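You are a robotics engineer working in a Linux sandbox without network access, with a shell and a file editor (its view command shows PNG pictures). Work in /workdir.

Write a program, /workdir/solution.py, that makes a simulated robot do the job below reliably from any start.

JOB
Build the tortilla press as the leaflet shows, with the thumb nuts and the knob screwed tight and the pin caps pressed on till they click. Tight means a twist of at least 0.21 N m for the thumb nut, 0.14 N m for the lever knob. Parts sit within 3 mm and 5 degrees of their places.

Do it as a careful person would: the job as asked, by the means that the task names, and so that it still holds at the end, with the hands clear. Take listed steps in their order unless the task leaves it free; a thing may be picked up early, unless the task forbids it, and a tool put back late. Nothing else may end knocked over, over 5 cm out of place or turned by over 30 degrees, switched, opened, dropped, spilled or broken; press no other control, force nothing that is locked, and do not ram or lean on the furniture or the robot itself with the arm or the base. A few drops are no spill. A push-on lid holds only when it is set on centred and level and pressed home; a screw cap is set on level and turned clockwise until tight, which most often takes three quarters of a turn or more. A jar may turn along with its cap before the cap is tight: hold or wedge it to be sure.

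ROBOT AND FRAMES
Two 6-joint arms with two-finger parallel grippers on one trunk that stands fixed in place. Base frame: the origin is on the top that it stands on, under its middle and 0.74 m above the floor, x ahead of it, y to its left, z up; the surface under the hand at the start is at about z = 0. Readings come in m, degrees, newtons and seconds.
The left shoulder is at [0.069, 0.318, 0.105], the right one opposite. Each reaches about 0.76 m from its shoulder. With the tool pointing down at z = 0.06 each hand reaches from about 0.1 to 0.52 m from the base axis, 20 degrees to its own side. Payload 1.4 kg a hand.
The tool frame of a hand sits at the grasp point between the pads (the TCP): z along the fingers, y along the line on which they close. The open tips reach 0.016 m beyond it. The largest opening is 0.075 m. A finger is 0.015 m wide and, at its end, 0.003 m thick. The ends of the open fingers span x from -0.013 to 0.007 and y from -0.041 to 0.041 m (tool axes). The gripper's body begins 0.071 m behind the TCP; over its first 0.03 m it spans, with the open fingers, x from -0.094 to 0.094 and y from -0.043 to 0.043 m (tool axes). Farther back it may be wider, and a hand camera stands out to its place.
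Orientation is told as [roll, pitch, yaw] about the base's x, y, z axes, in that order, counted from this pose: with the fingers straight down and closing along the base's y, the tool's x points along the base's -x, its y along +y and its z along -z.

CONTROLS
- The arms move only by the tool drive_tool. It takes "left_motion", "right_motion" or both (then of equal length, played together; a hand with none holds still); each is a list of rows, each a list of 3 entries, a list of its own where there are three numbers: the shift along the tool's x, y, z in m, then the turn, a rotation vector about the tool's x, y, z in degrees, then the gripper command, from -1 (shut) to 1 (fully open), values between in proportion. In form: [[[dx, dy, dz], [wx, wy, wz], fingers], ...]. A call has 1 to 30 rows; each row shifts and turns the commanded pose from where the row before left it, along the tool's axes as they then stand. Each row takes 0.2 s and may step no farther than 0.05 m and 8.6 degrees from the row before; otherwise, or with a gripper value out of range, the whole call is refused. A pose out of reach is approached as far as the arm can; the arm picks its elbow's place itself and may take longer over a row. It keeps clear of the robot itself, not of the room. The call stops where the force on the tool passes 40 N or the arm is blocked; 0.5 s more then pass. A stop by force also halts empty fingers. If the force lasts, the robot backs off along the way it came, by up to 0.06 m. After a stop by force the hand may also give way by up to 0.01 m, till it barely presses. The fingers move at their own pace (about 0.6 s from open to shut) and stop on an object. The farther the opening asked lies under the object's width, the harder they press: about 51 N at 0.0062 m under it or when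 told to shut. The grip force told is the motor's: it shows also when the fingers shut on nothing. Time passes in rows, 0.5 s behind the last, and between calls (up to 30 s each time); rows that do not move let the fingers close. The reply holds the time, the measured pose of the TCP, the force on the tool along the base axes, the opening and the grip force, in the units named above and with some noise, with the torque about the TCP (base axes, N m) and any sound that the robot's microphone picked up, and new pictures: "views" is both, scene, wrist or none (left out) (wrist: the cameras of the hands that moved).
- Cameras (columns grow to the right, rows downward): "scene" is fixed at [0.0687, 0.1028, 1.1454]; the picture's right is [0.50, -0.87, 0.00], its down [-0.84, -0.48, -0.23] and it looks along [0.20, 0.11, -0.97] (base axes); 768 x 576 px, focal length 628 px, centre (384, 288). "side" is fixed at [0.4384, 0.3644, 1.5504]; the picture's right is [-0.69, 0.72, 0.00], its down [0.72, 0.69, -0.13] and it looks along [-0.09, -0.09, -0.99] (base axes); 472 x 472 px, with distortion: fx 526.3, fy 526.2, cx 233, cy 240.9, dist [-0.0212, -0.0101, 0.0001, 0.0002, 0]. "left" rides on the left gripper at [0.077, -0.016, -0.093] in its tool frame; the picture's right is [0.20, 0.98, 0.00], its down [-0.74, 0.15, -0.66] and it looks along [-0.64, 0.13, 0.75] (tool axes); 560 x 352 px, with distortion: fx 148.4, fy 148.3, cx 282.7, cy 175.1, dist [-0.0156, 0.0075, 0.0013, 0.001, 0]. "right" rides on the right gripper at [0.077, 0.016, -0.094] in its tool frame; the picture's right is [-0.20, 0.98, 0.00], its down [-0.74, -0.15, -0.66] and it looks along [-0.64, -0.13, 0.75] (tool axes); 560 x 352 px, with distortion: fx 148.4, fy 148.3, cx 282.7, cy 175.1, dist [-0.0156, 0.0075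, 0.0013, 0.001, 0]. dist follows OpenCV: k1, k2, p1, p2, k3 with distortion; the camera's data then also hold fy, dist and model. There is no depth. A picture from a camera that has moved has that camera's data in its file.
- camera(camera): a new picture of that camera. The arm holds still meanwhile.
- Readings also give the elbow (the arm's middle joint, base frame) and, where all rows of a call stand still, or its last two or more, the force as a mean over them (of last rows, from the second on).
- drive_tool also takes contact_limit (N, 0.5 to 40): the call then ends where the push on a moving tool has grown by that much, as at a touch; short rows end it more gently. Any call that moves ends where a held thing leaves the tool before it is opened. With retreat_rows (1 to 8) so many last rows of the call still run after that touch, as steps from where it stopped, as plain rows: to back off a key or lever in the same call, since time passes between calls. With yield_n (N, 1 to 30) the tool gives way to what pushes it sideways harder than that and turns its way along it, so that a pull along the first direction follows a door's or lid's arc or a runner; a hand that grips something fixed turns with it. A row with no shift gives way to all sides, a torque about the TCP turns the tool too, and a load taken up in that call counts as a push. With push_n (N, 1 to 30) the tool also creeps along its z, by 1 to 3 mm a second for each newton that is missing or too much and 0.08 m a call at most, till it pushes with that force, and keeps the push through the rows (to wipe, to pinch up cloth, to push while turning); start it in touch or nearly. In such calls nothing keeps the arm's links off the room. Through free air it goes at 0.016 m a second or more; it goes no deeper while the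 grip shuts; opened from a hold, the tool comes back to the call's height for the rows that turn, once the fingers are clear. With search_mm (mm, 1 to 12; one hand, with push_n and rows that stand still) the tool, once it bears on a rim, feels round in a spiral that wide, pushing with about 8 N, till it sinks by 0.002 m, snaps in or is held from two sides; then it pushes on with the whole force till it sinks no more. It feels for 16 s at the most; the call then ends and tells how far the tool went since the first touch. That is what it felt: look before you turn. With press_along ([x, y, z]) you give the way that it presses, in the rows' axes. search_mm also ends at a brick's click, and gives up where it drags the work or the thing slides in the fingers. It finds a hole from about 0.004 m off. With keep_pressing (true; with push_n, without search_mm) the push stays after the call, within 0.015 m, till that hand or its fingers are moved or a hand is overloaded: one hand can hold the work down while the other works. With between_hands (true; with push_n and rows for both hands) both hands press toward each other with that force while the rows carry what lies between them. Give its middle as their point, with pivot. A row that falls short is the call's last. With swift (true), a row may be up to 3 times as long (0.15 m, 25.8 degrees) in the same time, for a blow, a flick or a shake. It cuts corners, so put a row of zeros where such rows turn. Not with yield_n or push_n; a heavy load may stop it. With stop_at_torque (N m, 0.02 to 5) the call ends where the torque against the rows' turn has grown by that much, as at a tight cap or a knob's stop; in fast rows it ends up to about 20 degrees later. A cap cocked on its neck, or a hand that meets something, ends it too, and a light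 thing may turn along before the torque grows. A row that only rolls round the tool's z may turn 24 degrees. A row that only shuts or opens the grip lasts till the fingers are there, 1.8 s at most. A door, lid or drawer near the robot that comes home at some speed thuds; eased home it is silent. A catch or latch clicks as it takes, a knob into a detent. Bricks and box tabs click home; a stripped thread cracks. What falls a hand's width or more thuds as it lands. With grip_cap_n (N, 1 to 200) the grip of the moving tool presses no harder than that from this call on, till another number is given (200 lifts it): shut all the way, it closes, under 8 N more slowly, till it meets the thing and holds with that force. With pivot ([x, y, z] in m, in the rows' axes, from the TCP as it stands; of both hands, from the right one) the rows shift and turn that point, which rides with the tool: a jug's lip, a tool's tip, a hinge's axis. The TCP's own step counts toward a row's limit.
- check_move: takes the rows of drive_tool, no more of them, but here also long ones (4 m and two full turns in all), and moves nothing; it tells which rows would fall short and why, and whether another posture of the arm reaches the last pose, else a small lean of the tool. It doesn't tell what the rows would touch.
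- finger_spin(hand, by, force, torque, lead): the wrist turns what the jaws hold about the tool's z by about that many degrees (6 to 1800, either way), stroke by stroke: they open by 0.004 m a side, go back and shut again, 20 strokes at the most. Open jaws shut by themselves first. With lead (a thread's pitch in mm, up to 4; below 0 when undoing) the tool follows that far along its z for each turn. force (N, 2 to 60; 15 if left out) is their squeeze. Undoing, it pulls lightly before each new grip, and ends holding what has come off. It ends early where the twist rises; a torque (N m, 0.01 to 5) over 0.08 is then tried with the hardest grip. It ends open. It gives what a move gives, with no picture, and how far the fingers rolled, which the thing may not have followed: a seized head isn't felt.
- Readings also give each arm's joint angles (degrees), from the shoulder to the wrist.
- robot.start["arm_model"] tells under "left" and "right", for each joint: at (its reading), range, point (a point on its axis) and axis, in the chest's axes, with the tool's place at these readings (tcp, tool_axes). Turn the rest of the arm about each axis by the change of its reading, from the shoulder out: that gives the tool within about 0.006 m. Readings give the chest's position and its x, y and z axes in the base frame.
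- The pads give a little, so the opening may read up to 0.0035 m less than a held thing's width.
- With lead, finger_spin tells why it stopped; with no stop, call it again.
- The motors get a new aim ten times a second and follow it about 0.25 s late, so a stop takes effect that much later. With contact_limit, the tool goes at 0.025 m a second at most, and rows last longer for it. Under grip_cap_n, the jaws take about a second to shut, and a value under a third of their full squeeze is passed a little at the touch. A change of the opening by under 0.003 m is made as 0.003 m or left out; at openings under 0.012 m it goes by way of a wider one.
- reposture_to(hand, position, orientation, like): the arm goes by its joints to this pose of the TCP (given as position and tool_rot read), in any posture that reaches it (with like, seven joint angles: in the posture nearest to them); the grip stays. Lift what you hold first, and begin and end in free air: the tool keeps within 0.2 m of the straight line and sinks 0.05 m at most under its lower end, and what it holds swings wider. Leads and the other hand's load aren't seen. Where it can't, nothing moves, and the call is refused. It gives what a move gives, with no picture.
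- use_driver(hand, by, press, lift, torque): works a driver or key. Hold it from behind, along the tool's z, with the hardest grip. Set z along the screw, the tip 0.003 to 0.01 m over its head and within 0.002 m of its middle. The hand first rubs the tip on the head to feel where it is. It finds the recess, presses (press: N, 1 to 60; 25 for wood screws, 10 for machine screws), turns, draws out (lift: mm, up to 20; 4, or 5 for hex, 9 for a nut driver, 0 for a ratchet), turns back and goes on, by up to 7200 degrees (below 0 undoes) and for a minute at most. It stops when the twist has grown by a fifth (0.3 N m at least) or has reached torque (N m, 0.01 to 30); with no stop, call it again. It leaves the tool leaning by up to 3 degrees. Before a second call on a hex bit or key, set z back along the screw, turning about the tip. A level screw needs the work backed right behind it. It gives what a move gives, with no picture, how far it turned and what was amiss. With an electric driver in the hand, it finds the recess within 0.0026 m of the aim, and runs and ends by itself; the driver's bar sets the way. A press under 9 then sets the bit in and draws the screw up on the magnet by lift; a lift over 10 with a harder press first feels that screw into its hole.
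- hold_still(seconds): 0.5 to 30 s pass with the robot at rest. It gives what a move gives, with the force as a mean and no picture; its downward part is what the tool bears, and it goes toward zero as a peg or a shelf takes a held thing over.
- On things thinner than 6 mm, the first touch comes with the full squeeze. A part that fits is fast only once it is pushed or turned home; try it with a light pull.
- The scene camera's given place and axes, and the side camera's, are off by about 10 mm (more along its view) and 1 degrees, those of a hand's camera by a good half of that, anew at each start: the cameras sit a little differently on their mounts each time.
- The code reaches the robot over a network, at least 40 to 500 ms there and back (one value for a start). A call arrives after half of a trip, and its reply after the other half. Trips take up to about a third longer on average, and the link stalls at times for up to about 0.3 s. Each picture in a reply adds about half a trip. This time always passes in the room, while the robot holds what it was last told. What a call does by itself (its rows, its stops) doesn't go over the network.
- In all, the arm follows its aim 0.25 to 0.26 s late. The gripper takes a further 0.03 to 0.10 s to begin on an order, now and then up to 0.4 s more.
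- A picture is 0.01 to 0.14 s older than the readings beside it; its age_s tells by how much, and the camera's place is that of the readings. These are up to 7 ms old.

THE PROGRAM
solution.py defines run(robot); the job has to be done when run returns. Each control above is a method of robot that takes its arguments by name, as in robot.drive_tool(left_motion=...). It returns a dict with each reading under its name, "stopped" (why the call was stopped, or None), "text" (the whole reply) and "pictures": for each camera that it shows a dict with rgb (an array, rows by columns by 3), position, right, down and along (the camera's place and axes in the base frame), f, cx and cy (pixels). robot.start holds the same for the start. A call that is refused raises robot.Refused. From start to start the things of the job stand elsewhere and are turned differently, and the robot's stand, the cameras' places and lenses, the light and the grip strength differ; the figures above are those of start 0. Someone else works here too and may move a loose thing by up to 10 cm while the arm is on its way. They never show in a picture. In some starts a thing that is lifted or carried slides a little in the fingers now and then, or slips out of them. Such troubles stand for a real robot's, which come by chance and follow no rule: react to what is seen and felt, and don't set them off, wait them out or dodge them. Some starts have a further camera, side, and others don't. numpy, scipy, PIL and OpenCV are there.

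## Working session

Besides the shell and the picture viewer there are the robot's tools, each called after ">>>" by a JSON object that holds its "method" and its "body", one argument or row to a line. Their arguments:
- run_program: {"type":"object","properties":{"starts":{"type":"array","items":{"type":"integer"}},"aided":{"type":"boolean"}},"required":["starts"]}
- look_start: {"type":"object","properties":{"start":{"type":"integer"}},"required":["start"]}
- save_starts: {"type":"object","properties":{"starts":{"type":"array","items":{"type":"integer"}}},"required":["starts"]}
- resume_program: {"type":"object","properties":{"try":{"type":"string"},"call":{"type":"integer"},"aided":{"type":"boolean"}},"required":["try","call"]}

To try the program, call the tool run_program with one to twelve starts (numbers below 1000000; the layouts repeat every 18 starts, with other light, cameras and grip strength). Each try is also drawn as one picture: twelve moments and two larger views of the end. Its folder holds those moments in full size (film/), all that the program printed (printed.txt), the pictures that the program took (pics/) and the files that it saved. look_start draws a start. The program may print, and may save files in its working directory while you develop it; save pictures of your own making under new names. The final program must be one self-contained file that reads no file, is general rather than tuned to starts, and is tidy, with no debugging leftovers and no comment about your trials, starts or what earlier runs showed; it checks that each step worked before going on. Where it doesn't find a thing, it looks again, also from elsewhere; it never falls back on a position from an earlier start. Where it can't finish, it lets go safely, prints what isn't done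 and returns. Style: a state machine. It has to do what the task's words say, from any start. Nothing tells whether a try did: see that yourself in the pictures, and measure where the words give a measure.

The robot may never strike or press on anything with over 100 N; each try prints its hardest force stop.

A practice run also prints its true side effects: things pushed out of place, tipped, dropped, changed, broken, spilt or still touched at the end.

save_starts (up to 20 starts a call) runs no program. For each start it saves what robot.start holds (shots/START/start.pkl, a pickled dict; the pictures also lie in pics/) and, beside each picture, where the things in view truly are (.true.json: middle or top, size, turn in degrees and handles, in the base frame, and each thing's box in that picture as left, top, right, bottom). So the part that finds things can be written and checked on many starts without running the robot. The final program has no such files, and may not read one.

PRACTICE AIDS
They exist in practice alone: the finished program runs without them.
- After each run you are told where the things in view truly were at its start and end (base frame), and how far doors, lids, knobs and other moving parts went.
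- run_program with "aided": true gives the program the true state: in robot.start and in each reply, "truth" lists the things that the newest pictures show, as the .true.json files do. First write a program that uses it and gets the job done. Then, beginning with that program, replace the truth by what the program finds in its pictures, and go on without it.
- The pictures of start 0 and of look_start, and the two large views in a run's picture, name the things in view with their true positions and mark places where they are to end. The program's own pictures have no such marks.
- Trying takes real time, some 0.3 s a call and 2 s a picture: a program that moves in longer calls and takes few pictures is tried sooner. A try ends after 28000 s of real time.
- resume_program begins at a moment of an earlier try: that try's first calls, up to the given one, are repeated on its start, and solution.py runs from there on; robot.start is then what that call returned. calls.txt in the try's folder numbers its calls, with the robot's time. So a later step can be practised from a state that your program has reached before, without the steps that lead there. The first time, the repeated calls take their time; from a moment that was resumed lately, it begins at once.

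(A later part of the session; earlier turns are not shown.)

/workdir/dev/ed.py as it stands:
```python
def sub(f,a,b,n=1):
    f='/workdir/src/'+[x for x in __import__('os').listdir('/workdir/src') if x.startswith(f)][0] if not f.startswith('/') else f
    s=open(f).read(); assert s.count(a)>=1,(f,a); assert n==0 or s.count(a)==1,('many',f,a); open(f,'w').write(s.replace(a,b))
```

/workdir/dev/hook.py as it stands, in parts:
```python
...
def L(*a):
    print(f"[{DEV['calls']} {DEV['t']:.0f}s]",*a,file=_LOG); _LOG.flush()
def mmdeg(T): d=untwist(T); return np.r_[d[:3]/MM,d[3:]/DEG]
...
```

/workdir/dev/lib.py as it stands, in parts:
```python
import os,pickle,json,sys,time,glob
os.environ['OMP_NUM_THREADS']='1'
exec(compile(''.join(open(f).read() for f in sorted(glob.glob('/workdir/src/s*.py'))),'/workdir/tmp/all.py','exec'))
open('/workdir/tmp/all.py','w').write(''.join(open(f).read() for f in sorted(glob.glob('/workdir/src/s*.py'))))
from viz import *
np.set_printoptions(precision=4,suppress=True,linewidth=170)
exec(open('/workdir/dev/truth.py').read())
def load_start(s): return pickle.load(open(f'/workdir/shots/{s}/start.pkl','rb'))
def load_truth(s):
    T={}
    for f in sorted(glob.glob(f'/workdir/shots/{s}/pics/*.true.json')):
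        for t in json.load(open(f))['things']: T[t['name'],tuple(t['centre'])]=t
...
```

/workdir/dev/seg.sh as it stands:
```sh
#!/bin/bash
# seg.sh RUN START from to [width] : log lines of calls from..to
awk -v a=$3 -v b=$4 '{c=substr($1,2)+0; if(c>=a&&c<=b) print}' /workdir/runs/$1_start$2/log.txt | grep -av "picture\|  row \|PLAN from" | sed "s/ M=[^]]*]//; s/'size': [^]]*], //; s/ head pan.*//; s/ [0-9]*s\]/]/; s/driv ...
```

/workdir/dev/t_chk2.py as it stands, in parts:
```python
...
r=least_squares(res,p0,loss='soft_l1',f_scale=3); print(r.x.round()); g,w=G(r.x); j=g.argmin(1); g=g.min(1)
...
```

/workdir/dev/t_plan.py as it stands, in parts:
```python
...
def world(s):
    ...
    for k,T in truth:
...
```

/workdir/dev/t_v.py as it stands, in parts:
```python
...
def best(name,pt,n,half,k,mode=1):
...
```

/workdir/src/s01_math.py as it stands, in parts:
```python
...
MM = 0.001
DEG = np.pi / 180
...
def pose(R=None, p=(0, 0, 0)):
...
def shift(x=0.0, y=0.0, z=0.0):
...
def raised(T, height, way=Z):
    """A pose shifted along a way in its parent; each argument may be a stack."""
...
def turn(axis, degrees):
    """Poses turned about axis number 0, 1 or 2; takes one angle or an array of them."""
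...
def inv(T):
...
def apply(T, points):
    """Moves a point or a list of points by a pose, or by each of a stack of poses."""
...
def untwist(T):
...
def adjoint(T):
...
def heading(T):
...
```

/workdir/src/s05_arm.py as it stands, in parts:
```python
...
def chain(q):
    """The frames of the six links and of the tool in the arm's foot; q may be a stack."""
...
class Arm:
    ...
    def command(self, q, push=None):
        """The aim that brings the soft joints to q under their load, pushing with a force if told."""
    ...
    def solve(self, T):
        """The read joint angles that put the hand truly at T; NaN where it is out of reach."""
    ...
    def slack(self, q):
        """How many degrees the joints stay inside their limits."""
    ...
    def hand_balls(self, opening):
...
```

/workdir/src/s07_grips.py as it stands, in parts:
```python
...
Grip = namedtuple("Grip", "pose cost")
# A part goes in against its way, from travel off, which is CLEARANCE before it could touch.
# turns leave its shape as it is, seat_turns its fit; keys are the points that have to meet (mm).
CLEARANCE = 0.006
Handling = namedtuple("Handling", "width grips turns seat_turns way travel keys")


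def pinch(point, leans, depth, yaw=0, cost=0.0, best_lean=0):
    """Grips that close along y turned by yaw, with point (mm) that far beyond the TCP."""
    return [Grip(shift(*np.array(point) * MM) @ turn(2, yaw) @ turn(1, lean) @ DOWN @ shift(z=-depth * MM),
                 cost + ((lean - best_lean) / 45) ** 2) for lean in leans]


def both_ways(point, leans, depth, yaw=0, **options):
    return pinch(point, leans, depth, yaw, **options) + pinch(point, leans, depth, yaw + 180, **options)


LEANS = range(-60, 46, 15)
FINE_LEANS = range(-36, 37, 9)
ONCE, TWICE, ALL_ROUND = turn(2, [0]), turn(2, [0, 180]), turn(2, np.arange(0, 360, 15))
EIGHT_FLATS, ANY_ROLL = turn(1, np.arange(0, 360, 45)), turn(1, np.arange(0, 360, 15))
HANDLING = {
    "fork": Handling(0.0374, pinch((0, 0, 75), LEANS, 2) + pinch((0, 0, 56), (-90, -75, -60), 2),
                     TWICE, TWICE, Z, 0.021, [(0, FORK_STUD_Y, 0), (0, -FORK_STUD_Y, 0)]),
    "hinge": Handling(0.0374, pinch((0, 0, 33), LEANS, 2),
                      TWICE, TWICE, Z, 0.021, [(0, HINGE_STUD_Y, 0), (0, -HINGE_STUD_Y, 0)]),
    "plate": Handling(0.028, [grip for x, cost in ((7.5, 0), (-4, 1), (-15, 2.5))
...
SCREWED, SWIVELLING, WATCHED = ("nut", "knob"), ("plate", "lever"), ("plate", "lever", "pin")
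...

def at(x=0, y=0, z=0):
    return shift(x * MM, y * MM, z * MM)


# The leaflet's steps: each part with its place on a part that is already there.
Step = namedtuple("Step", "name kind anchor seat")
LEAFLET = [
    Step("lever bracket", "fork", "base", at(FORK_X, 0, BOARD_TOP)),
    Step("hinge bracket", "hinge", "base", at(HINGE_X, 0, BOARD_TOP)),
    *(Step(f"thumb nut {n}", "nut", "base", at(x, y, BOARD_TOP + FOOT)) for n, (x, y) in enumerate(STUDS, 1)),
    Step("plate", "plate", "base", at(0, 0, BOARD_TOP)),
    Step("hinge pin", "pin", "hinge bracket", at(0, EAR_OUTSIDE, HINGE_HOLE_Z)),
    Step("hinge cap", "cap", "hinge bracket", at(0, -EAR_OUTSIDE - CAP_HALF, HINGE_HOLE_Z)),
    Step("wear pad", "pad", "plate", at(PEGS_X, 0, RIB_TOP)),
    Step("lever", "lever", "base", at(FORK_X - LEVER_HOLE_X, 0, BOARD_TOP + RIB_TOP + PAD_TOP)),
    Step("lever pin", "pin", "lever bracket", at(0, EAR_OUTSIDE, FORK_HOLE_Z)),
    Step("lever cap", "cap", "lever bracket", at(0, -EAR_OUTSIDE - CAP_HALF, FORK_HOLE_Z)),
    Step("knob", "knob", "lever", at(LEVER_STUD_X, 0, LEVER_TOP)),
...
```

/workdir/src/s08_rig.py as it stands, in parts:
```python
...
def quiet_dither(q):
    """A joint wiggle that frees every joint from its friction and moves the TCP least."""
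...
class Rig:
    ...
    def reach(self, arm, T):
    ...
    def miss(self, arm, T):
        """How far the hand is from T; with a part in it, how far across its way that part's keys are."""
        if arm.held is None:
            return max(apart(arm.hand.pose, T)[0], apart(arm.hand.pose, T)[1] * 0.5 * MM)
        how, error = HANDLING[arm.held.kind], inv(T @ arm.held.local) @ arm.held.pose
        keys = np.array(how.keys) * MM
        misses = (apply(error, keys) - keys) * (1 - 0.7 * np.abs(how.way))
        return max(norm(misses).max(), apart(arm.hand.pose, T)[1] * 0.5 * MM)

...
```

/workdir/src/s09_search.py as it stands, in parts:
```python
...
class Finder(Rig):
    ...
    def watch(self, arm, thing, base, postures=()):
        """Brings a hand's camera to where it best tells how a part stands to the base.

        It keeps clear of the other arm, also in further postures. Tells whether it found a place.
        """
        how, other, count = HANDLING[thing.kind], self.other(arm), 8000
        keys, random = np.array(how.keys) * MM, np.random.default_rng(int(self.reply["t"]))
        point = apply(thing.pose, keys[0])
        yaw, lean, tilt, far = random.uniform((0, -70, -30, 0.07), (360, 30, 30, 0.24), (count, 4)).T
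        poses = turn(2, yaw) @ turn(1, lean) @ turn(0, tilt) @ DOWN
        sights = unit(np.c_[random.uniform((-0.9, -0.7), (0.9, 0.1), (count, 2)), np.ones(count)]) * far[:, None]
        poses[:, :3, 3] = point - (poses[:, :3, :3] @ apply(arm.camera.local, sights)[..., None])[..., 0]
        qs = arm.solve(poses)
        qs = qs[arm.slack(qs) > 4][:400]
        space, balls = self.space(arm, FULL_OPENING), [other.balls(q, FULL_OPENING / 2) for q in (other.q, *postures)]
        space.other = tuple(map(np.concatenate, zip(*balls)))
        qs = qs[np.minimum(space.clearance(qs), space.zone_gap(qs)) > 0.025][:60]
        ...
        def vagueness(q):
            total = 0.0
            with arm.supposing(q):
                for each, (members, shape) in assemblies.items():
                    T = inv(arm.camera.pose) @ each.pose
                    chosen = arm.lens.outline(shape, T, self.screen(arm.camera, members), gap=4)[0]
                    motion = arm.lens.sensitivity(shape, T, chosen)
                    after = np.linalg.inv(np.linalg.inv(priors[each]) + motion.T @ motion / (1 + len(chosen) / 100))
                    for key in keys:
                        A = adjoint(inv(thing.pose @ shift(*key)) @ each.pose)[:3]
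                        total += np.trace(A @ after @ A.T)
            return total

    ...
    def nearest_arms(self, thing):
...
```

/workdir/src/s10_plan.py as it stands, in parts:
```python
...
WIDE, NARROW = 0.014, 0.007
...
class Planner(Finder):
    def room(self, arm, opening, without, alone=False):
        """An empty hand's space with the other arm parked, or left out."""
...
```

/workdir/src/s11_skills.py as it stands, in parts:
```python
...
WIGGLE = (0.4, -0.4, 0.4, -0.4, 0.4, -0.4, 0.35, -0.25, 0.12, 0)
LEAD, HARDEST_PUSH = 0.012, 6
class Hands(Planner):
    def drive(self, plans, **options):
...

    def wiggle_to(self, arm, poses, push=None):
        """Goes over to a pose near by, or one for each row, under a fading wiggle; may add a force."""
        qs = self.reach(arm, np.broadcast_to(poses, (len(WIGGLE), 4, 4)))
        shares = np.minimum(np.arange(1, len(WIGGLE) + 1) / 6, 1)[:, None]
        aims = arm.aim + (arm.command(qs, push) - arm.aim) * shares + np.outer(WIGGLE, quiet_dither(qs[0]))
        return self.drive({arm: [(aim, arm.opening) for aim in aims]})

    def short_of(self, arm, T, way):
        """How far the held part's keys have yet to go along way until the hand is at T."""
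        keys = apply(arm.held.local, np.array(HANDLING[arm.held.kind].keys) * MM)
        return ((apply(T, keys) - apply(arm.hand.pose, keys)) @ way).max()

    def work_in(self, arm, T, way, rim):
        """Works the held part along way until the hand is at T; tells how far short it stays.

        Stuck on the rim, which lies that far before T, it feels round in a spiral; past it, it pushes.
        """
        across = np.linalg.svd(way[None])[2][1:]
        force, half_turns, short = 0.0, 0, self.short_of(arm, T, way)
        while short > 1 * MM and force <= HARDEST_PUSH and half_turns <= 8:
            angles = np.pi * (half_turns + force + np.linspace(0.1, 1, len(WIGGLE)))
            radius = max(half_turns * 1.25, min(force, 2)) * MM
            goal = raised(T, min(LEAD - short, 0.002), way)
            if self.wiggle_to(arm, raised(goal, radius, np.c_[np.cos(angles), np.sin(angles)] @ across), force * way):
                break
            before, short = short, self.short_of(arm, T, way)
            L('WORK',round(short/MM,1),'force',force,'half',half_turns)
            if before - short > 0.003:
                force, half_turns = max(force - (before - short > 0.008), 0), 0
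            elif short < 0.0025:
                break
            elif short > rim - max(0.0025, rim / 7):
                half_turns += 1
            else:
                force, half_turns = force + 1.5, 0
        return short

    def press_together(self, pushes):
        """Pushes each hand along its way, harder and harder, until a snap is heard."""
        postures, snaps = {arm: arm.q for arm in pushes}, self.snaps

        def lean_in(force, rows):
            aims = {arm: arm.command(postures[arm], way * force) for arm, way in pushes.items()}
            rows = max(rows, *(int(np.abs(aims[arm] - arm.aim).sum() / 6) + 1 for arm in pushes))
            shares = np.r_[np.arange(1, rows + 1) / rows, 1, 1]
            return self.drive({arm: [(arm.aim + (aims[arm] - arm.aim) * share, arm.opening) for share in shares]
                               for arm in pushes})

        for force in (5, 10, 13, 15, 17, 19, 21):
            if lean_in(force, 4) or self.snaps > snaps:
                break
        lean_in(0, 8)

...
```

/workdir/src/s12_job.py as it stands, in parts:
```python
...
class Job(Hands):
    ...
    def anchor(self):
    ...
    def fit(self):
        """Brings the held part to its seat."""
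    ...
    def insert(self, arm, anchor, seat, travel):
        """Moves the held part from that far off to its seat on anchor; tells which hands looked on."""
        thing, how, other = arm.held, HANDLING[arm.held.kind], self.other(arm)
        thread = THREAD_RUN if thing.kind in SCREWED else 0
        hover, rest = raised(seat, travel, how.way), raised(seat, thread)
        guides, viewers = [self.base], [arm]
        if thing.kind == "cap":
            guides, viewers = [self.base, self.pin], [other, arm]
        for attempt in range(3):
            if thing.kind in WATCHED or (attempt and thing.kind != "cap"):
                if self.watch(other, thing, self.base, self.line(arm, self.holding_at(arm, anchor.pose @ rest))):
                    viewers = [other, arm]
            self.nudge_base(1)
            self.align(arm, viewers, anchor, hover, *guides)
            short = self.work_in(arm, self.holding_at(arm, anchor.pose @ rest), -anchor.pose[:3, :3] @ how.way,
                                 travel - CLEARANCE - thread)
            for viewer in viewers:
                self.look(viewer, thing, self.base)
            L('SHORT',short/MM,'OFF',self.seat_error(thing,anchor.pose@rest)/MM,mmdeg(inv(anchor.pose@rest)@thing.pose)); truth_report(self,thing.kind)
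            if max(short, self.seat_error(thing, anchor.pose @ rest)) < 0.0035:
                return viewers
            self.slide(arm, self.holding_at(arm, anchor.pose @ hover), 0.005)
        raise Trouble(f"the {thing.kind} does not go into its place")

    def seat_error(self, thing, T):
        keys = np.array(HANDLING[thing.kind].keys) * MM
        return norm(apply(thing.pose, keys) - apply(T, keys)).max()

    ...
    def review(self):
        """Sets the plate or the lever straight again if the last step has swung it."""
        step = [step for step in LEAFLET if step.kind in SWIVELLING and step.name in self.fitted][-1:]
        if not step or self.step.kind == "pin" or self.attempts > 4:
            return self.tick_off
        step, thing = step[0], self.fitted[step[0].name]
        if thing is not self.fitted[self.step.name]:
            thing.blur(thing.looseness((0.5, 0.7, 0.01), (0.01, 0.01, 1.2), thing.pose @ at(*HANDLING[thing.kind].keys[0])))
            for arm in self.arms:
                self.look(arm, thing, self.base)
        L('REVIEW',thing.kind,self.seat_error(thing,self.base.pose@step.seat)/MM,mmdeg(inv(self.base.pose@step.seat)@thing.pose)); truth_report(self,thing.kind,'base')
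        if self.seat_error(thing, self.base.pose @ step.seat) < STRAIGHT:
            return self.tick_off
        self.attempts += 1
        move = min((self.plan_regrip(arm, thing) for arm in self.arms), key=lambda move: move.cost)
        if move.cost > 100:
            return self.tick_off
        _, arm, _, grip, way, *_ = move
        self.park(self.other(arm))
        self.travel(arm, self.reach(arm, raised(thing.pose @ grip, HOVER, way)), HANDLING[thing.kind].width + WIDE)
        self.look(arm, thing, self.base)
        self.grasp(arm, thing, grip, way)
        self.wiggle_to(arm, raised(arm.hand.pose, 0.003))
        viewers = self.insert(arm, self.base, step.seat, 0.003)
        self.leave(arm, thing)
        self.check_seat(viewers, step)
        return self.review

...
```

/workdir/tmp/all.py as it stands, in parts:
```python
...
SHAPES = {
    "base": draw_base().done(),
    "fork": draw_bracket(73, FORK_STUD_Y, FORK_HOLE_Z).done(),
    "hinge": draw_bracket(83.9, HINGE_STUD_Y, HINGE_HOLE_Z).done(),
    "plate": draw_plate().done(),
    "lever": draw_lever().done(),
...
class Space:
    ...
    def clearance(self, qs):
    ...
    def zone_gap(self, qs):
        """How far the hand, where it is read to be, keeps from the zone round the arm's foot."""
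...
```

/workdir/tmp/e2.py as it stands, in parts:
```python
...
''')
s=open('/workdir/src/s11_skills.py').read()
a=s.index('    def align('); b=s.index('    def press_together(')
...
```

View /workdir/tmp/a.png

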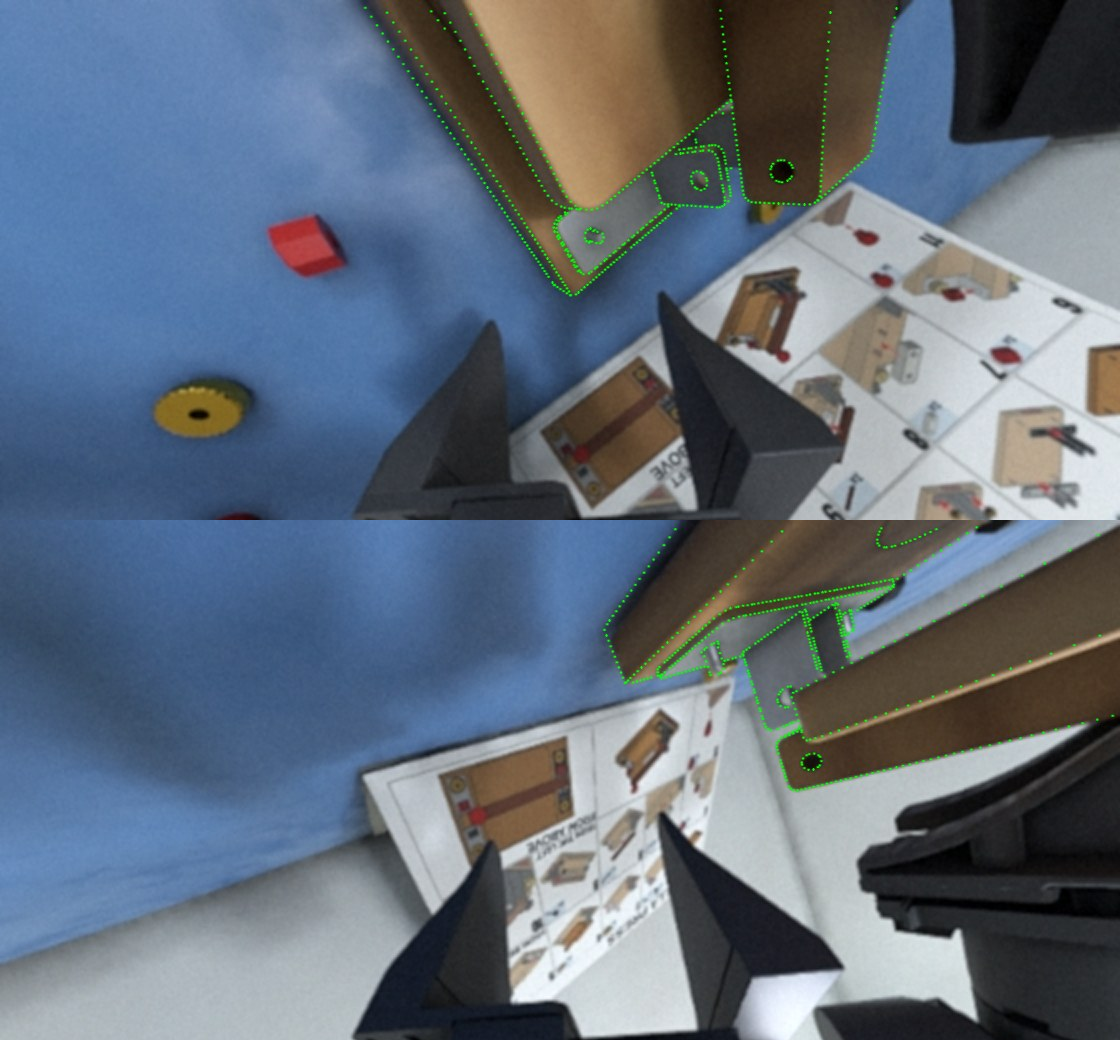

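```bash
cd /workdir; cat > tmp/e4.py <<'EOF'
import sys,re; sys.path.insert(0,'/workdir/dev')
from ed import sub
s=open('/workdir/src/s11_skills.py').read()
a=s.index('    def wiggle_to('); b=s.index('    def short_of(')
s=s[:a]+'''    def wiggle_to(self, arm, T, push=None):
        """Goes over to a pose near by under a fading wiggle; may push with a force as well."""
        q = self.reach(arm, T)
        shares = np.minimum(np.arange(1, len(WIGGLE) + 1) / 6, 1)
        aims = arm.aim + np.outer(shares, arm.command(q, push) - arm.aim) + np.outer(WIGGLE, quiet_dither(q))
        return self.drive({arm: [(aim, arm.opening) for aim in aims]})

'''+s[b:]
a=s.index('    def work_in('); b=s.index('    def press_together(')
s=s[:a]+'''    def work_in(self, arm, T, way, rim):
        """Works the held part along way until the hand is at T; tells how far short it stays.

        Stuck on the rim, which lies that far before T, it taps round about; past it, it pushes harder.
        """
        taps = list(T @ arm.held.local @ TAPS[arm.held.kind] @ inv(arm.held.local))
        force, short = 0.0, self.short_of(arm, T, way)
        while short > 1 * MM:
            aimed = max(short - LEAD, -0.002)
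            if self.wiggle_to(arm, raised(T, aimed, -way), force * way):
                break
            before, short = short, self.short_of(arm, T, way)
            on_rim = short > rim - max(0.0025, rim / 7)
            L('WORK',round(short/MM,1),'force',force,'taps',len(taps),mmdeg(inv(T@arm.held.local)@arm.held.pose))
            if before - short > 0.003 and short - aimed < 0.0055:
                force = max(force - 1, 0)
            elif short < 0.0025 or (on_rim and not taps) or (force == HARDEST_PUSH and before - short < 1 * MM):
                break
            elif on_rim:
                T, force = taps.pop(0), 0.0
                self.wiggle_to(arm, raised(T, max(rim, short) + 0.003, -way))
                short = self.short_of(arm, T, way)
            else:
                force = min(force + 1.5, HARDEST_PUSH)
        return short

'''+s[b:]
open('/workdir/src/s11_skills.py','w').write(s)
sub('s07','''def at(x=0, y=0, z=0):
    return shift(x * MM, y * MM, z * MM)
''','''def at(x=0, y=0, z=0):
    return shift(x * MM, y * MM, z * MM)


def spiral(step, axis=2, yaw=0.0):
    """Poses spread evenly (step in mm) across an axis, ever farther out and turned a little to and fro."""
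    angles = np.arange(1, 11) * 137.5
    arms = np.outer(step * MM * np.sqrt(np.arange(1, 11)), X)
    return raised(turn(2, yaw * np.sin(angles * 2 * DEG)), 1, (turn(axis, angles)[:, :3, :3] @ arms[..., None])[..., 0])


# Where to try next, from its supposed place, when a part has come down on a rim.
SIDEWAYS = np.array([at(y=side * y) for y in (1.2, 2.4, 3.6, 4.8) for side in (1, -1)])
TAPS = {"plate": SIDEWAYS, "lever": SIDEWAYS, "fork": spiral(1.1, yaw=0.9), "hinge": spiral(1.1, yaw=0.8),
        "pad": spiral(1.1, yaw=1.5), "nut": spiral(0.9), "knob": spiral(0.9),
        "pin": spiral(1.6, 1), "cap": spiral(1.6, 1)}
''')
sub('s12','''self.seat_error(thing, anchor.pose @ rest)) < 0.0035:''','''self.seat_error(thing, anchor.pose @ rest)) < (0.007 if thing.kind in SWIVELLING else 0.0035):''')
sub('s09','''                        A = adjoint(inv(thing.pose @ shift(*key)) @ each.pose)[:3]
''','''                        A = adjoint(inv(thing.pose @ shift(*key)) @ each.pose)[:3] * how.weights[:, None]
''')
sub('s08','''(apply(error, keys) - keys) * (1 - 0.7 * np.abs(how.way))''','''(apply(error, keys) - keys) * how.weights''')
sub('s07','''# A part goes in against its way, from travel off, which is CLEARANCE before it could touch.
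# turns leave its shape as it is, seat_turns its fit; keys are the points that have to meet (mm).
CLEARANCE = 0.006
Handling = namedtuple("Handling", "width grips turns seat_turns way travel keys")
''','''CLEARANCE = 0.006


class Handling(namedtuple("Handling", "width grips turns seat_turns way travel marks")):
    """A part goes in against its way, from travel off, which is CLEARANCE before it could touch.

    turns leave its shape as it is, seat_turns its fit. marks are the points that have to meet (mm).
    """

    @property
    def keys(self):
        return np.array(self.marks) * MM

    @property
    def weights(self):
        return 1 - 0.7 * np.abs(self.way)
''')
sub('s08','''        keys = np.array(how.keys) * MM
        misses = (apply(error, keys) - keys) * how.weights
''','''        misses = (apply(error, how.keys) - how.keys) * how.weights
''')
sub('s09','''        keys, random = np.array(how.keys) * MM, np.random.default_rng(int(self.reply["t"]))
        point = apply(thing.pose, keys[0])
''','''        point, random = apply(thing.pose, how.keys[0]), np.random.default_rng(int(self.reply["t"]))
''')
sub('s09','for key in keys:','for key in how.keys:')
sub('s11','np.array(HANDLING[arm.held.kind].keys) * MM','HANDLING[arm.held.kind].keys')
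sub('s12','np.array(HANDLING[thing.kind].keys) * MM','HANDLING[thing.kind].keys')
sub('s12','at(*HANDLING[thing.kind].keys[0])','shift(*HANDLING[thing.kind].keys[0])')
EOF
python3 tmp/e4.py; grep -n "\.keys" src/*.py | cut -c1-140; cd dev; python3 -c "
exec(open('lib.py').read())
for k in ('pin','fork'): print((np.array([untwist(T) for T in TAPS[k]])*np.r_[[1000]*3,[57.3]*3]).round(1))"; cat t_plan.py; cat t_pl3.py
```

```text
src/s08_rig.py:138:        misses = (apply(error, how.keys) - how.keys) * how.weights
src/s09_search.py:331:        point, random = apply(thing.pose, how.keys[0]), np.random.default_rng(int(self.reply["t"]))
src/s09_search.py:352:                    for key in how.keys:
src/s11_skills.py:102:        keys = apply(arm.held.local, HANDLING[arm.held.kind].keys)
src/s12_job.py:197:        keys = HANDLING[thing.kind].keys
src/s12_job.py:221:            thing.blur(thing.looseness((0.5, 0.7, 0.01), (0.01, 0.01, 1.2), thing.pose @ shift(*HANDLING[thing.kind].keys
[[-1.2  0.  -1.1  0.   0.   0. ]
 [ 0.2  0.   2.3  0.   0.   0. ]
 [ 1.7  0.  -2.2  0.   0.   0. ]
 [-3.2  0.   0.6  0.   0.   0. ]
 [ 3.   0.   1.9  0.   0.   0. ]
 [-1.   0.  -3.8  0.   0.   0. ]
 [-2.   0.   3.8  0.   0.   0. ]
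 [ 4.3  0.  -1.5  0.   0.   0. ]
 [-4.4  0.  -1.8  0.   0.   0. ]
 [ 2.1  0.   4.6  0.   0.   0. ]]
[[-0.8  0.7  0.   0.   0.  -0.9]
 [ 0.1 -1.5  0.   0.   0.  -0.2]
 [ 1.2  1.5  0.   0.   0.   0.9]
 [-2.2 -0.4  0.   0.   0.   0.3]
 [ 2.1 -1.3  0.   0.   0.  -0.8]
 [-0.7  2.6  0.   0.   0.  -0.5]
 [-1.3 -2.6  0.   0.   0.   0.7]
 [ 2.9  1.1  0.   0.   0.   0.6]
 [-3.   1.3  0.   0.   0.  -0.6]
 [ 1.5 -3.2  0.   0.   0.  -0.7]]
from t_s2 import *
def world(s):
    rig=Hands(Fake(load_start(s))); truth=load_truth(s); b=[T for k,T in truth if k=='base'][0]
    truth.append(('leaflet',shift(b[0,3]+0.175,b[1,3])@turn(1,30)))
    for k,T in truth:
        t=next((t for t in rig.missing if t.kind==k),None)
        if t: rig.missing.remove(t); t.put(None,T,spread(1,1)); rig.things.append(t)
    rig.walls=np.array([b[0,3]+0.35,b[1,3]+0.68,0.68-b[1,3]]); return rig
def lean(T): return np.degrees(np.arccos(-T[2,2]))
if __name__=='__main__':
  for s in map(int,sys.argv[1:]):
    rig=world(s); fitted={'base':next(t for t in rig.things if t.kind=='base')}; out=[]; t0=time.time()
    for st in LEAFLET:
        T=fitted[st.anchor].pose@st.seat; loose=[t for t in rig.things if t.kind==st.kind and t not in fitted.values()]
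        pin=fitted[st.name[:-3]+'pin'] if st.kind=='cap' else None; o=st.kind+':'
        try:
            for n in range(3):
                m=rig.plan_move(loose,T,pin); m.thing.local=m.place; o+=f"{'~' if m.is_relay else ''}{m.arm.name[0].upper()}{m.cost:.1f}"+('/' if m.way[2]<0.999 else '')
                if not m.is_relay: break
            th=m.thing; th.local=T
        except Trouble: o+='FAIL'; th=loose[0]; th.local=T
        fitted[st.name]=th
        if st.kind in SCREWED:
            try: p=rig.plan_strokes(th,T); o+=f"({p.arm.name[0]}{p.sweep}@{lean(p.grip):.0f})"
            except Trouble: o+='(NOTURN)'
        out.append(o)
    print(s,f'{time.time()-t0:.0f}s',*out,flush=True)
from t_plan import *
for s in (6,16):
    rig=world(s)
    fitted={'base':next(t for t in rig.things if t.kind=='base')}
    for st in LEAFLET[:6]:
        th=[t for t in rig.things if t.kind==st.kind and t not in fitted.values()][0]; th.local=fitted['base'].pose@st.seat; fitted[st.name]=th
    pl=next(t for t in rig.things if t.kind=='plate'); T=fitted['base'].pose@LEAFLET[6].seat
    for a in rig.arms:
      sp=rig.room(a,0.035,[pl])
      for x in (7.5,30,-15):
       for yaw in (0,180):
        out=[]
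        for lean in range(-60,61,6):
            G=pinch((x,0,34),[lean],3,yaw)[0].pose; qs=a.solve(np.array([raised(T@G,h) for h in (0,0.02,0.038)])); sl=a.slack(qs).min()
            if sl>-30: out.append(f"{lean}:{sl:.0f}/{sp.clearance(qs).min()/MM:.0f}")
        print(s,a.name,x,yaw,*out)
```

```bash
cd /workdir/dev; python3 -c "
exec(open('lib.py').read())
for s in range(18):
    o=[]
    for k,T in load_truth(s):
        if k in('leaflet','rest','base'): continue
        c=apply(T,SHAPES[k].middle); r=np.hypot(c[0]-.06,abs(c[1])-.3); r0=np.hypot(c[0],c[1])
        if r<0.17 or r0<0.16: o.append(f'{k}({c[0]*1000:.0f},{c[1]*1000:.0f}) r{r*1000:.0f} h{heading(T):.0f}')
    print(s,*o,sep=' | ')
"; cat t_chk2.py 2>/dev/null | head -40; ls t_chk*; cd ..; dev/seg.sh 033 1 278 280 400 | grep -av "see "; grep -a "  row \|PLAN from" runs/033_start1/log.txt | sed -n '1,18p' | cut -c1-120
```

```text
0 | hinge(162,366) r121 h-14 | pad(125,-96) r214 h-30 | nut(142,226) r110 h-70 | knob(86,78) r224 h-128
1 | pad(147,-260) r96 h-79 | nut(161,-379) r128 h-85
2 | hinge(159,399) r140 h17 | nut(84,149) r153 h67
3 | hinge(170,425) r167 h123 | nut(88,62) r240 h104
4 | fork(156,-190) r146 h-86 | nut(113,98) r209 h131
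5 | hinge(27,152) r152 h121 | pad(168,-345) r117 h-27 | nut(47,-69) r231 h111 | nut(110,-77) r229 h-8 | knob(181,-271) r124 h166
6 | pad(203,-248) r152 h-31
7 | hinge(159,400) r141 h-85
8 | fork(86,119) r183 h13
9 | nut(180,288) r121 h121 | nut(90,124) r179 h180
10 | nut(135,69) r243 h135 | nut(144,9) r303 h-35
11 | nut(151,-36) r279 h76 | nut(93,32) r270 h145
12 | nut(89,65) r237 h-152 | nut(170,203) r147 h25 | knob(136,-216) r113 h-91
13 | hinge(194,382) r157 h-90 | nut(118,-195) r120 h-166
14 | nut(74,169) r132 h-68 | nut(171,367) r130 h93 | nut(178,182) r167 h18
15 | hinge(177,325) r120 h-27 | knob(221,-299) r161 h-66
16 | fork(101,-122) r183 h156
17 | fork(136,-68) r244 h-173 | nut(136,189) r135 h-96
from t_chk import *
from scipy.optimize import least_squares
nf=len(FINGER_BALLS)*2; grp=np.array([0]*nf+[1]*24+[2]*4+[3]+[4]*3)
C=[];lab=[]
for name,qs,row,why in D:
    a=arms[name]; b=a.hand_balls(0.05)
    def cs(q):
        c=apply(a.mount@chain(q)[-1],b[:,:3])*(1,a.side,1); return np.c_[c,b[:,3]]/MM
    if row is None: C+= [cs(qs[-1])]; lab+=[0]
    elif 'body' in why and row>0: C+=[(cs(qs[row])+cs(qs[row-1]))/2]; lab+=[1]
C=np.array(C); lab=np.array(lab)
near=np.abs(C[:,:,1]).min(1)>110
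C=C[near]; lab=lab[near]; print(len(C),lab.sum())
def box(c,mid,half,rnd=0):
    x,y,z=np.moveaxis(np.abs(c-mid)-half+(rnd,rnd,0),-1,0); flat=np.hypot(np.maximum(x,0),np.maximum(y,0))+np.minimum(np.maximum(x,y),0)-rnd
    return np.hypot(np.maximum(flat,0),np.maximum(z,0))+np.minimum(np.maximum(flat,z),0)
def G(p):
    c=C[...,:3]; m=np.r_[0,p[9:12],p[11]][grp]
    a=box(c,(p[0],300,(p[3]+p[4])/2),np.array([p[1],p[2],(p[4]-p[3])/2])); b=box(c,(p[5],300,(p[7]+p[8])/2),np.array([p[6],p[6],(p[8]-p[7])/2]),p[6])
    return np.minimum(a,b)-C[...,3]-m,a<b
def res(p):
    g=G(p)[0].min(1); return np.r_[np.where(lab==1,g,np.minimum(g,0)),0.02*(p-p0)]
p0=np.array([60,45,110,27,75,60,70,30,130,0,0,0.])
r=least_squares(res,p0,loss='soft_l1',f_scale=3); print(r.x.round()); g,w=G(r.x); j=g.argmin(1); g=g.min(1)
for k,n in enumerate('finger palm motor cam stalk'.split()):
  for isbox in (1,0):
    m=(grp[j]==k)&(w[np.arange(len(j)),j]==isbox)
    if (m&(lab==1)).any(): print(n,'box' if isbox else 'cyl',(m&(lab==1)).sum(),np.percentile(g[m&(lab==1)],[0,10,50,90,100]).round(),'free',np.sort(g[m&(lab==0)])[:4].round())
t_chk.py
t_chk2.py
t_chk3.py
[278] SCAN found [] missing [] 0.7s
[278] MOVE right 8.7 relay [142.98 -261.4 8.92] way [0.11 -0.58 0.81] grip [-6. 0. 19. 171. -0. 56.] 1.5s
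[278] STATE fetch wear pad
[279] l n=25 p=[285.07 335.64 311.42] lag=[3.04 -2.78 -0.32] dq=[-0.56 -0.14 0.29 -0.53 0.03 -0.39] F=[1.7, -0.5, 3.7] w=28.9/0.0 
[280] r n=15 p=[158.07 -311.01 66.17] lag=[10.94 -23.34 18.66] dq=[-2.67 1.39 -7.2 5.16 -1.66 -1.59] F=[0.0, -0.3, -1.0] w=42.1/0.1 stopped in row 15 (right hand): the arm was blocked (arm near the robots body); the commanded pose is now the measured one right hand out of reach, approached as far as the arm can: row 15 (row 15: the arm would meet the robots body; short by 0.01 m and 0.0 degrees) |
[280] TROUBLE the right arm did not get through: stopped in row 15 (right hand): the arm was blocked (arm near the robots body); the commanded pose is now the measured one
[280] STATE recover wear pad
[280] STATE choose wear pad
[108 268s] PLAN from [-18.   43.8 -35.2  78.8  -3.  -35.2] now [-18.3  43.3 -35.2  79.2  -3.1 -35.3]
[108 268s]   row 1 [-19.2  40.4 -33.1  79.   -3.8 -35.7] [446. 127.  94.]
[108 268s]   row 2 [-20.2  38.  -30.   78.3  -3.9 -36.2] [435. 122.  99.]
[108 268s]   row 3 [-21.2  35.5 -27.   77.5  -4.  -36.6] [425. 118. 103.]
[108 268s]   row 4 [-22.2  33.  -24.   76.7  -4.1 -37. ] [414. 114. 107.]
[108 268s]   row 5 [-24.3  28.6 -18.2  75.6  -4.2 -37.9] [391. 108. 112.]
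[108 268s]   row 6 [-26.3  24.2 -12.5  74.4  -4.3 -38.8] [367. 103. 115.]
[108 268s]   row 7 [-28.4  19.8  -6.8  73.2  -4.4 -39.6] [343. 101. 117.]
[108 268s]   row 8 [-30.5  15.4  -1.1  72.   -4.5 -40.5] [318. 100. 118.]
[108 268s]   row 9 [-32.5  11.    4.7  70.9  -4.6 -41.3] [293. 101. 117.]
[108 268s]   row 10 [-34.6   6.6  10.4  69.7  -4.7 -42.2] [269. 104. 114.]
[108 268s]   row 11 [-36.7   2.2  16.1  68.5  -4.8 -43. ] [244. 108. 110.]
[108 268s]   row 12 [-38.7  -2.2  21.8  67.3  -4.9 -43.9] [221. 114. 105.]
[280 698s] PLAN from [-11.7   2.4  36.6  10.2  22.2  75.6] now [-47.6  -3.3  47.   77.1  15.8  29.3]
[280 698s]   row 1 [-14.7  -0.5  36.4  18.7  22.3  71.9] [ 437. -294.   93.]
[280 698s]   row 2 [-17.6  -2.8  35.9  26.7  22.   68.4] [ 412. -307.   93.]
[280 698s]   row 3 [-20.5  -5.4  35.6  35.   21.9  64.7] [ 384. -316.   95.]
[280 698s]   row 4 [-23.5  -8.   35.3  43.2  21.8  61. ] [ 355. -322.   98.]
```

```bash
cd /workdir; cat dev/t_chk.py | head -20; ls -t dev/x*.py | head -3; cat dev/x17.py 2>/dev/null | head -40; python3 - <<'EOF'
import pickle,glob
D=pickle.load(open(glob.glob('/workdir/runs/032_*/chk.pkl')[0],'rb'))
print(len(D)); 
n=0
for d in D:
    t=[x for x in d if isinstance(x,str) and len(x)>10]
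    if t and 'body' in t[0] and n<3: print(t[0][:700]); n+=1
EOF
```

```text
from t_s2 import *
import re
rig=Hands(Fake(load_start(4))); arms={a.name:a for a in rig.arms}
D=[]
for s in (4,13):
    for name,qs,text in pickle.load(open(f'/workdir/runs/032_start{s}/chk.pkl','rb')):
        m=re.search(r'\(row (\d+): ([^;]*);',text); D.append((name,qs,int(m[1])-1 if m else None,m[2] if m else text[:30]))
if __name__=='__main__':
  from collections import Counter
  print(Counter(d[3] for d in D))
  names=['trunk','post','head','boxR','cylR','boxL','cylL']; nf=len(FINGER_BALLS)*2; groups=['finger']*nf+['palm']*24+['motor']*4+['cam']+['stalk']*3
  def gaps(name,q):
    a=arms[name]; b=a.hand_balls(0.05); c=apply(a.mount@chain(q)[-1],b[:,:3]); G=[]
    for box in STAND.boxes:
        sh=copy.copy(STAND); sh.boxes=[box]; G.append(shape_distance(sh,c)-b[:,3])
    G=np.array(G); i,j=np.unravel_index(G.argmin(),G.shape); return G[i,j]/MM,names[i][:-1] if i>2 else names[i],groups[j]
  print(len(STAND.boxes)); R={}
  for name,qs,row,why in D:
    if row is None: g,s,b=gaps(name,qs[-1]); R.setdefault(('free',s,b),[]).append(g)
    elif 'body' in why and row>0: g,s,b=gaps(name,qs[row]); R.setdefault(('hit',s,b),[]).append(g)
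dev/x16.py
dev/x17.py
dev/x15.py
def run(robot):
    rig=Hands(robot); rig.walls=np.array([2,2,2.]); out=[]; rnd=np.random.default_rng(int(os.getcwd().split('start')[-1]))
    arm=rig.arms[int(os.getcwd().split('start')[-1])%2]
    rig.travel(arm,OVERLOOK.astype(float)); rig.travel(rig.other(arm),DRAWN_UP+SWIVEL*60*rig.other(arm).side)
    def gap(qs):
        fr=[arm.mount@T for T in chain(qs)]; b=arm.hand_balls(0.05); c=apply(fr[-1],b[:,:3])
        return np.array([(shape_distance(STAND,x)-b[:,3]).min() for x in c]),(c[...,2]-b[:,3]).min(1)
    n=0
    while n<220:
        p=np.array([rnd.uniform(0.05,0.3),rnd.uniform(-0.1,0.55)*arm.side,rnd.uniform(0.015,0.13)])
        T=shift(*p)@turn(2,rnd.uniform(0,360))@turn(1,rnd.uniform(-60,60))@DOWN
        away=unit(np.r_[rnd.uniform(0.3,1),rnd.uniform(-1,1),rnd.uniform(0,0.5)])
        poses=raised(T,np.linspace(0.09,0,30),away); qs=unchain(inv(arm.mount)@poses)
        if not (arm.slack(qs)>1).all(): continue
        g,h=gap(qs)
        if g[0]<0.035 or g[-1]>0.005 or h.min()<0: continue
        last=arm.as_read(arm.aim); rows=[]
        for U in poses:
            st=untwist(inv(last)@U); rows.append([st[:3].tolist(),(st[3:]/DEG).tolist(),0.33]); last=U
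        try: r=robot.check_move(**{arm.name+'_motion':rows})
        except robot.Refused as e: r={'text':'REFUSED '+str(e)}
        out.append((arm.name,qs,r['text'])); n+=1
        if n<6: print(r['text'][:600])
    pickle.dump(out,open('chk.pkl','wb'))
220
left hand would fall short: row 19, 20, 21, 22, 23, 24, 25, 26, 27, 28, 29, 30 (row 19: the arm would meet the robot's body; short by 0.004 m and 0.0 degrees; no clear posture reaches the last pose from here)
left hand would fall short: row 12, 13, 14, 15, 16, 17, 18, 19, 20, 21, 22, 23, 24, 25, 26, 27, 28, 29, 30 (row 12: the arm would meet the robot's body; short by 0.003 m and 0.0 degrees; no clear posture reaches the last pose from here)
left hand would fall short: row 14, 15, 16, 17, 18, 19, 20, 21, 22, 23, 24, 25, 26, 27, 28, 29, 30 (row 14: the arm would meet the robot's body; short by 0.003 m and 0.0 degrees; no clear posture reaches the last pose from here; it does with the tool turned by [-11.0, 13.0, -25.0] degrees about the base axes)
```

```bash
cd /workdir/dev; python3 t_chk2.py; cat t_chk3.py | head -30
```

```text
219 201
[ 60.  45. 106.  26.  67.  66.  68.  68. 130. -33.  -9. -15.]
finger box 39 [-13.  -7.  -1.   8.  32.] free [-6. -3. -1.  1.]
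finger cyl 95 [-14.  -7.   0.   6.  36.] free [-9.]
motor cyl 3 [-4. -3.  1.  3.  3.] free []
cam box 9 [-4. -3.  1.  6.  8.] free [-6.  1.  3.  3.]
cam cyl 55 [-17.  -8.   0.   8.  26.] free [-13.  -4.]
from t_chk import *
from scipy.optimize import least_squares
T=[];lab=[];side=[]
for name,qs,row,why in D:
    a=arms[name]
    if row is None: T+=[a.as_read(qs[-1])]; lab+=[0]; side+=[a.side]
    elif 'body' in why and row>0: T+=[a.as_read((qs[row]+qs[row-1])/2)]; lab+=[1]; side+=[a.side]
T=np.array(T); lab=np.array(lab); side=np.array(side); T[:,:3,3]/=MM
def box(c,mid,half,rnd=0):
    x,y,z=np.moveaxis(np.abs(c-mid)-half+(rnd,rnd,0),-1,0); flat=np.hypot(np.maximum(x,0),np.maximum(y,0))+np.minimum(np.maximum(x,y),0)-rnd
    return np.hypot(np.maximum(flat,0),np.maximum(z,0))+np.minimum(np.maximum(flat,z),0)
def G(p):
    B=p[13:].reshape(-1,4); B=np.vstack([B,B[:-1]*(1,-1,1,1)])
    c=np.einsum('nij,nkj->nki',T[:,:3,:3],B[None,:,:3]*np.stack([side*0+1,side,side*0+1],1)[:,None])+T[:,None,:3,3]; c[...,1]*=side[:,None]
    a=box(c,(p[0],300,(p[3]+p[4])/2),np.array([p[1],p[2],(p[4]-p[3])/2])); b=box(c,(p[5],300,(p[7]+p[8])/2),np.array([p[6],p[6],(p[8]-p[7])/2]),p[6])
    t=box(c,(0,0,0),np.array([p[9],p[9],p[10]]),p[9]); u=box(c,(p[12],0,0),np.array([p[11],p[11],500]),p[11])
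    return np.stack([a,b,t,u],-1)-B[:,3,None]
def res(p):
    g=G(p).min((1,2)); return np.r_[np.where(lab==1,g,np.minimum(g,0)),0.03*(p-p0)]
rnd=np.random.default_rng(0); best=None
for k in range(12):
    p0=np.r_[60,38,103,27,66,60,45,66,130,35,100,15,-8, 0,25,5,12, -15,30,-30,22, -40,35,-70,25, -44,0,-100,45, 85,-16,-102,25]+rnd.normal(0,1,33)*np.r_[[3]*13,[10]*20]
    r=least_squares(res,p0,loss='soft_l1',f_scale=2,max_nfev=60)
    if best is None or r.cost<best.cost: best=r
r=best; print(r.cost,r.x[:13].round(),r.x[13:].reshape(-1,4).round()); g=G(r.x).reshape(len(T),-1); j=g.argmin(1); g=g.min(1)
for k in np.unique(j):
    m=j==k
    if (m&(lab==1)).any(): print('ball',k//4,'box cyl trunk post'.split()[k%4],(m&(lab==1)).sum(),np.percentile(g[m&(lab==1)],[0,10,50,90,100]).round(),'free',np.sort(g[m&(lab==0)])[:4].round())
```

```bash
cd /workdir/dev; cat > t_pl4.py <<'EOF'
from t_plan import *
for s,kind in ((0,'hinge'),(15,'hinge'),(2,'hinge'),(1,'pad'),(5,'pad')):
    rig=world(s); th=next(t for t in rig.things if t.kind==kind); a=rig.nearest_arms(th)[0]
    fams={'ears':((0,0,33),0,0.0374,2),'ear+':((0,16.8,36),90,0.0276,2),'ear-':((0,-16.8,36),90,0.0276,2),'thin+':((0,16.8,36),0,0.004,2),'thin-':((0,-16.8,36),0,0.004,2)} if kind=='hinge' else {f'x{x}':((x,0,11),0,0.028,10) for x in (-28,0,28)}
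    print('==',s,kind)
    for name,(p,yaw,w,depth) in fams.items():
      sp=rig.room(a,w+WIDE,[th])
      for y2 in (0,180):
        out=[]
        for ln in range(-60,61,10):
            G=th.pose@pinch(p,[ln],depth,yaw+y2)[0].pose; best=None
            for way in (Z,-G[:3,2]):
                qs=a.solve(raised(G,np.array([0,0.017,0.035]),way)); sl=a.slack(qs).min()
                if sl>-3:
                    c=(min(sl,sp.clearance(qs).min()/MM),sl,sp.clearance(qs).min()/MM,sp.zone_gap(qs).min()/MM)
                    if best is None or c>best: best=c
            if best and best[0]>-6: out.append(f"{ln}:{best[1]:.0f}/{best[2]:.0f}/{best[3]:.0f}")
        if out: print('  ',name,y2,*out)
EOF
python3 t_pl4.py
```

```text
== 0 hinge
   ears 0 -20:22/10/-12 -10:21/7/-17 0:19/1/-15 10:17/-3/-2 20:14/-5/9 30:10/-3/19 40:6/-5/31
   ears 180 0:4/-5/-29
   ear+ 0 -50:15/-1/-28 -40:19/6/-20 -30:22/19/-9 -20:25/21/4 -10:23/21/4 0:20/22/8 10:17/21/19 20:13/21/26 30:9/21/28 40:4/22/31 50:-1/8/33
   ear- 0 -40:8/-5/-32 -30:15/0/-26 -20:18/8/-18 -10:18/18/-8 0:17/22/4 10:15/21/13 20:13/21/18 30:10/21/18 40:6/22/18 50:3/12/19
   thin+ 0 -30:21/-6/-6 -20:22/15/2 -10:22/21/-1 0:20/16/-1 10:17/11/8 20:14/9/19 30:10/10/30 40:6/1/40
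   thin+ 180 0:8/10/-10 10:14/-3/-9
   thin- 0 -30:17/-6/-26 -20:20/-5/-26
   thin- 180 0:-0/-5/-30
== 15 hinge
   ears 0 40:6/1/31 50:1/0/38
   ear+ 0 -50:10/2/-26 -40:18/6/-21 -30:22/16/-13 -20:23/21/-3 -10:22/21/11 0:20/22/16 10:17/21/23 20:13/21/34 30:9/21/40 40:5/22/40 50:1/12/32
   ear+ 180 0:1/2/-21 10:13/0/-26 20:13/1/-25
   ear- 0 -40:5/1/-27 -30:12/3/-25 -20:16/8/-20 -10:17/15/-12 0:16/22/-3 10:15/21/8 20:13/21/16 30:11/21/19 40:8/22/22 50:4/12/25
   ear- 180 -10:2/2/-25 0:9/3/-24 10:10/2/-25 20:10/-5/-26
   thin+ 0 -30:22/-6/-13 -20:23/9/-14 -10:21/10/-18 0:20/3/-12 10:17/0/2 20:13/0/14 30:9/4/27 40:5/9/40 50:1/3/40
   thin+ 180 0:0/1/-21 10:13/-0/-24 20:13/-6/-23
== 2 hinge
   ears 0 20:13/-3/14 30:8/6/32 40:3/0/37
   ear+ 0 -50:13/14/3 -40:19/22/6 -30:23/21/10 -20:24/21/17 -10:23/20/15 0:21/19/14 10:18/19/14 20:15/21/15 30:11/21/17 40:6/22/19 50:2/13/21
   ear+ 180 -10:-1/19/5 0:11/21/3 10:17/21/4 20:18/21/5 30:19/21/4 40:19/22/4 50:19/-2/4
   ear- 0 -40:10/15/3 -30:15/21/3 -20:18/21/5 -10:19/21/10 0:18/20/14 10:17/16/10 20:15/14/7 30:12/15/9 40:9/13/6 50:5/13/5
   ear- 180 -20:-1/21/5 -10:11/21/5 0:14/22/4 10:15/21/4 20:16/21/4 30:16/21/3 40:15/19/3
   thin+ 0 -30:22/-6/-23 -20:27/-3/-24 -10:25/1/-22 0:22/-0/-11 10:17/2/6 20:13/6/23 30:8/15/38 40:2/-2/37
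   thin- 0 30:7/1/29 40:2/5/40
== 1 pad
   x-28 0 -10:6/-1/-27 0:12/1/-26 10:14/1/-27 20:14/2/-26 30:16/0/-28 40:18/0/-27
   x-28 180 -40:6/1/-27 -30:13/0/-27 -20:18/1/-23 -10:20/-2/-18
   x0 0 -20:3/2/-26 -10:11/2/-26 0:13/2/-26 10:14/1/-27 20:15/0/-28 30:16/3/-24 40:17/-1/-17
   x0 180 -30:7/1/-27 -20:12/1/-27 -10:15/0/-27 0:17/-5/-23
   x28 0 -30:-1/2/-26 -20:9/1/-27 -10:13/1/-26 0:15/0/-27 10:16/3/-25 20:16/4/-19 30:16/3/-10 40:15/-3/-2
   x28 180 -20:8/2/-26 -10:12/2/-26 0:14/-0/-27 10:15/-5/-27
== 5 pad
   x0 0 30:11/-3/13 40:6/3/34
   x28 0 10:21/-1/-10 20:16/4/14 30:10/3/37 40:4/3/40
```

```bash
cd /workdir/dev; sed 's/hand_balls(0.05)/hand_balls(0.075)/' t_chk2.py > t_chk4.py; cat >> t_chk4.py <<'EOF'
grep=[l for l in open('/workdir/runs/033_start1/log.txt') if 'row 15' in l[:30] or 'row 14' in l[:30]]
print(grep[:2])
a=arms['right']
for l in grep[:2]:
  q=np.array(l.split('[')[2].split(']')[0].split(),float)
  for w in (0.042,0.075):
    b=a.hand_balls(w); C=np.c_[apply(a.mount@chain(q)[-1],b[:,:3])*(1,-1,1),b[:,3]][None]/MM; print(w,G(r.x)[0].min())
EOF
python3 t_chk4.py
```

```text
219 201
[ 57.  42. 101.   8.  63.  65.  59.  62. 130. -17.   0.  -7.]
finger box 37 [-13.  -6.   1.   7.  17.] free [-7. -2.  0.  2.]
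finger cyl 92 [-10.  -5.  -1.   7.  20.] free [-1.]
palm box 1 [-2. -2. -2. -2. -2.] free []
motor cyl 3 [-4. -3.  1.  3.  3.] free []
cam box 7 [-4. -4. -0.  6.  6.] free [-10.   0.   1.   2.]
cam cyl 61 [-16.  -8.  -1.  10.  34.] free [-11.  -2.]
['[280 698s]   row 14 [-46.2  -4.2  50.7  74.6  16.7  30. ] [ 153. -298.   57.]\n', '[280 698s]   row 15 [-44.9  -4.7  54.2  71.9  17.5  30.9] [ 148. -287.   48.]\n']
0.042 0.557483920452782
0.075 -13.298806865824552
0.042 -8.337257982277222
0.075 -21.687514622439956
```

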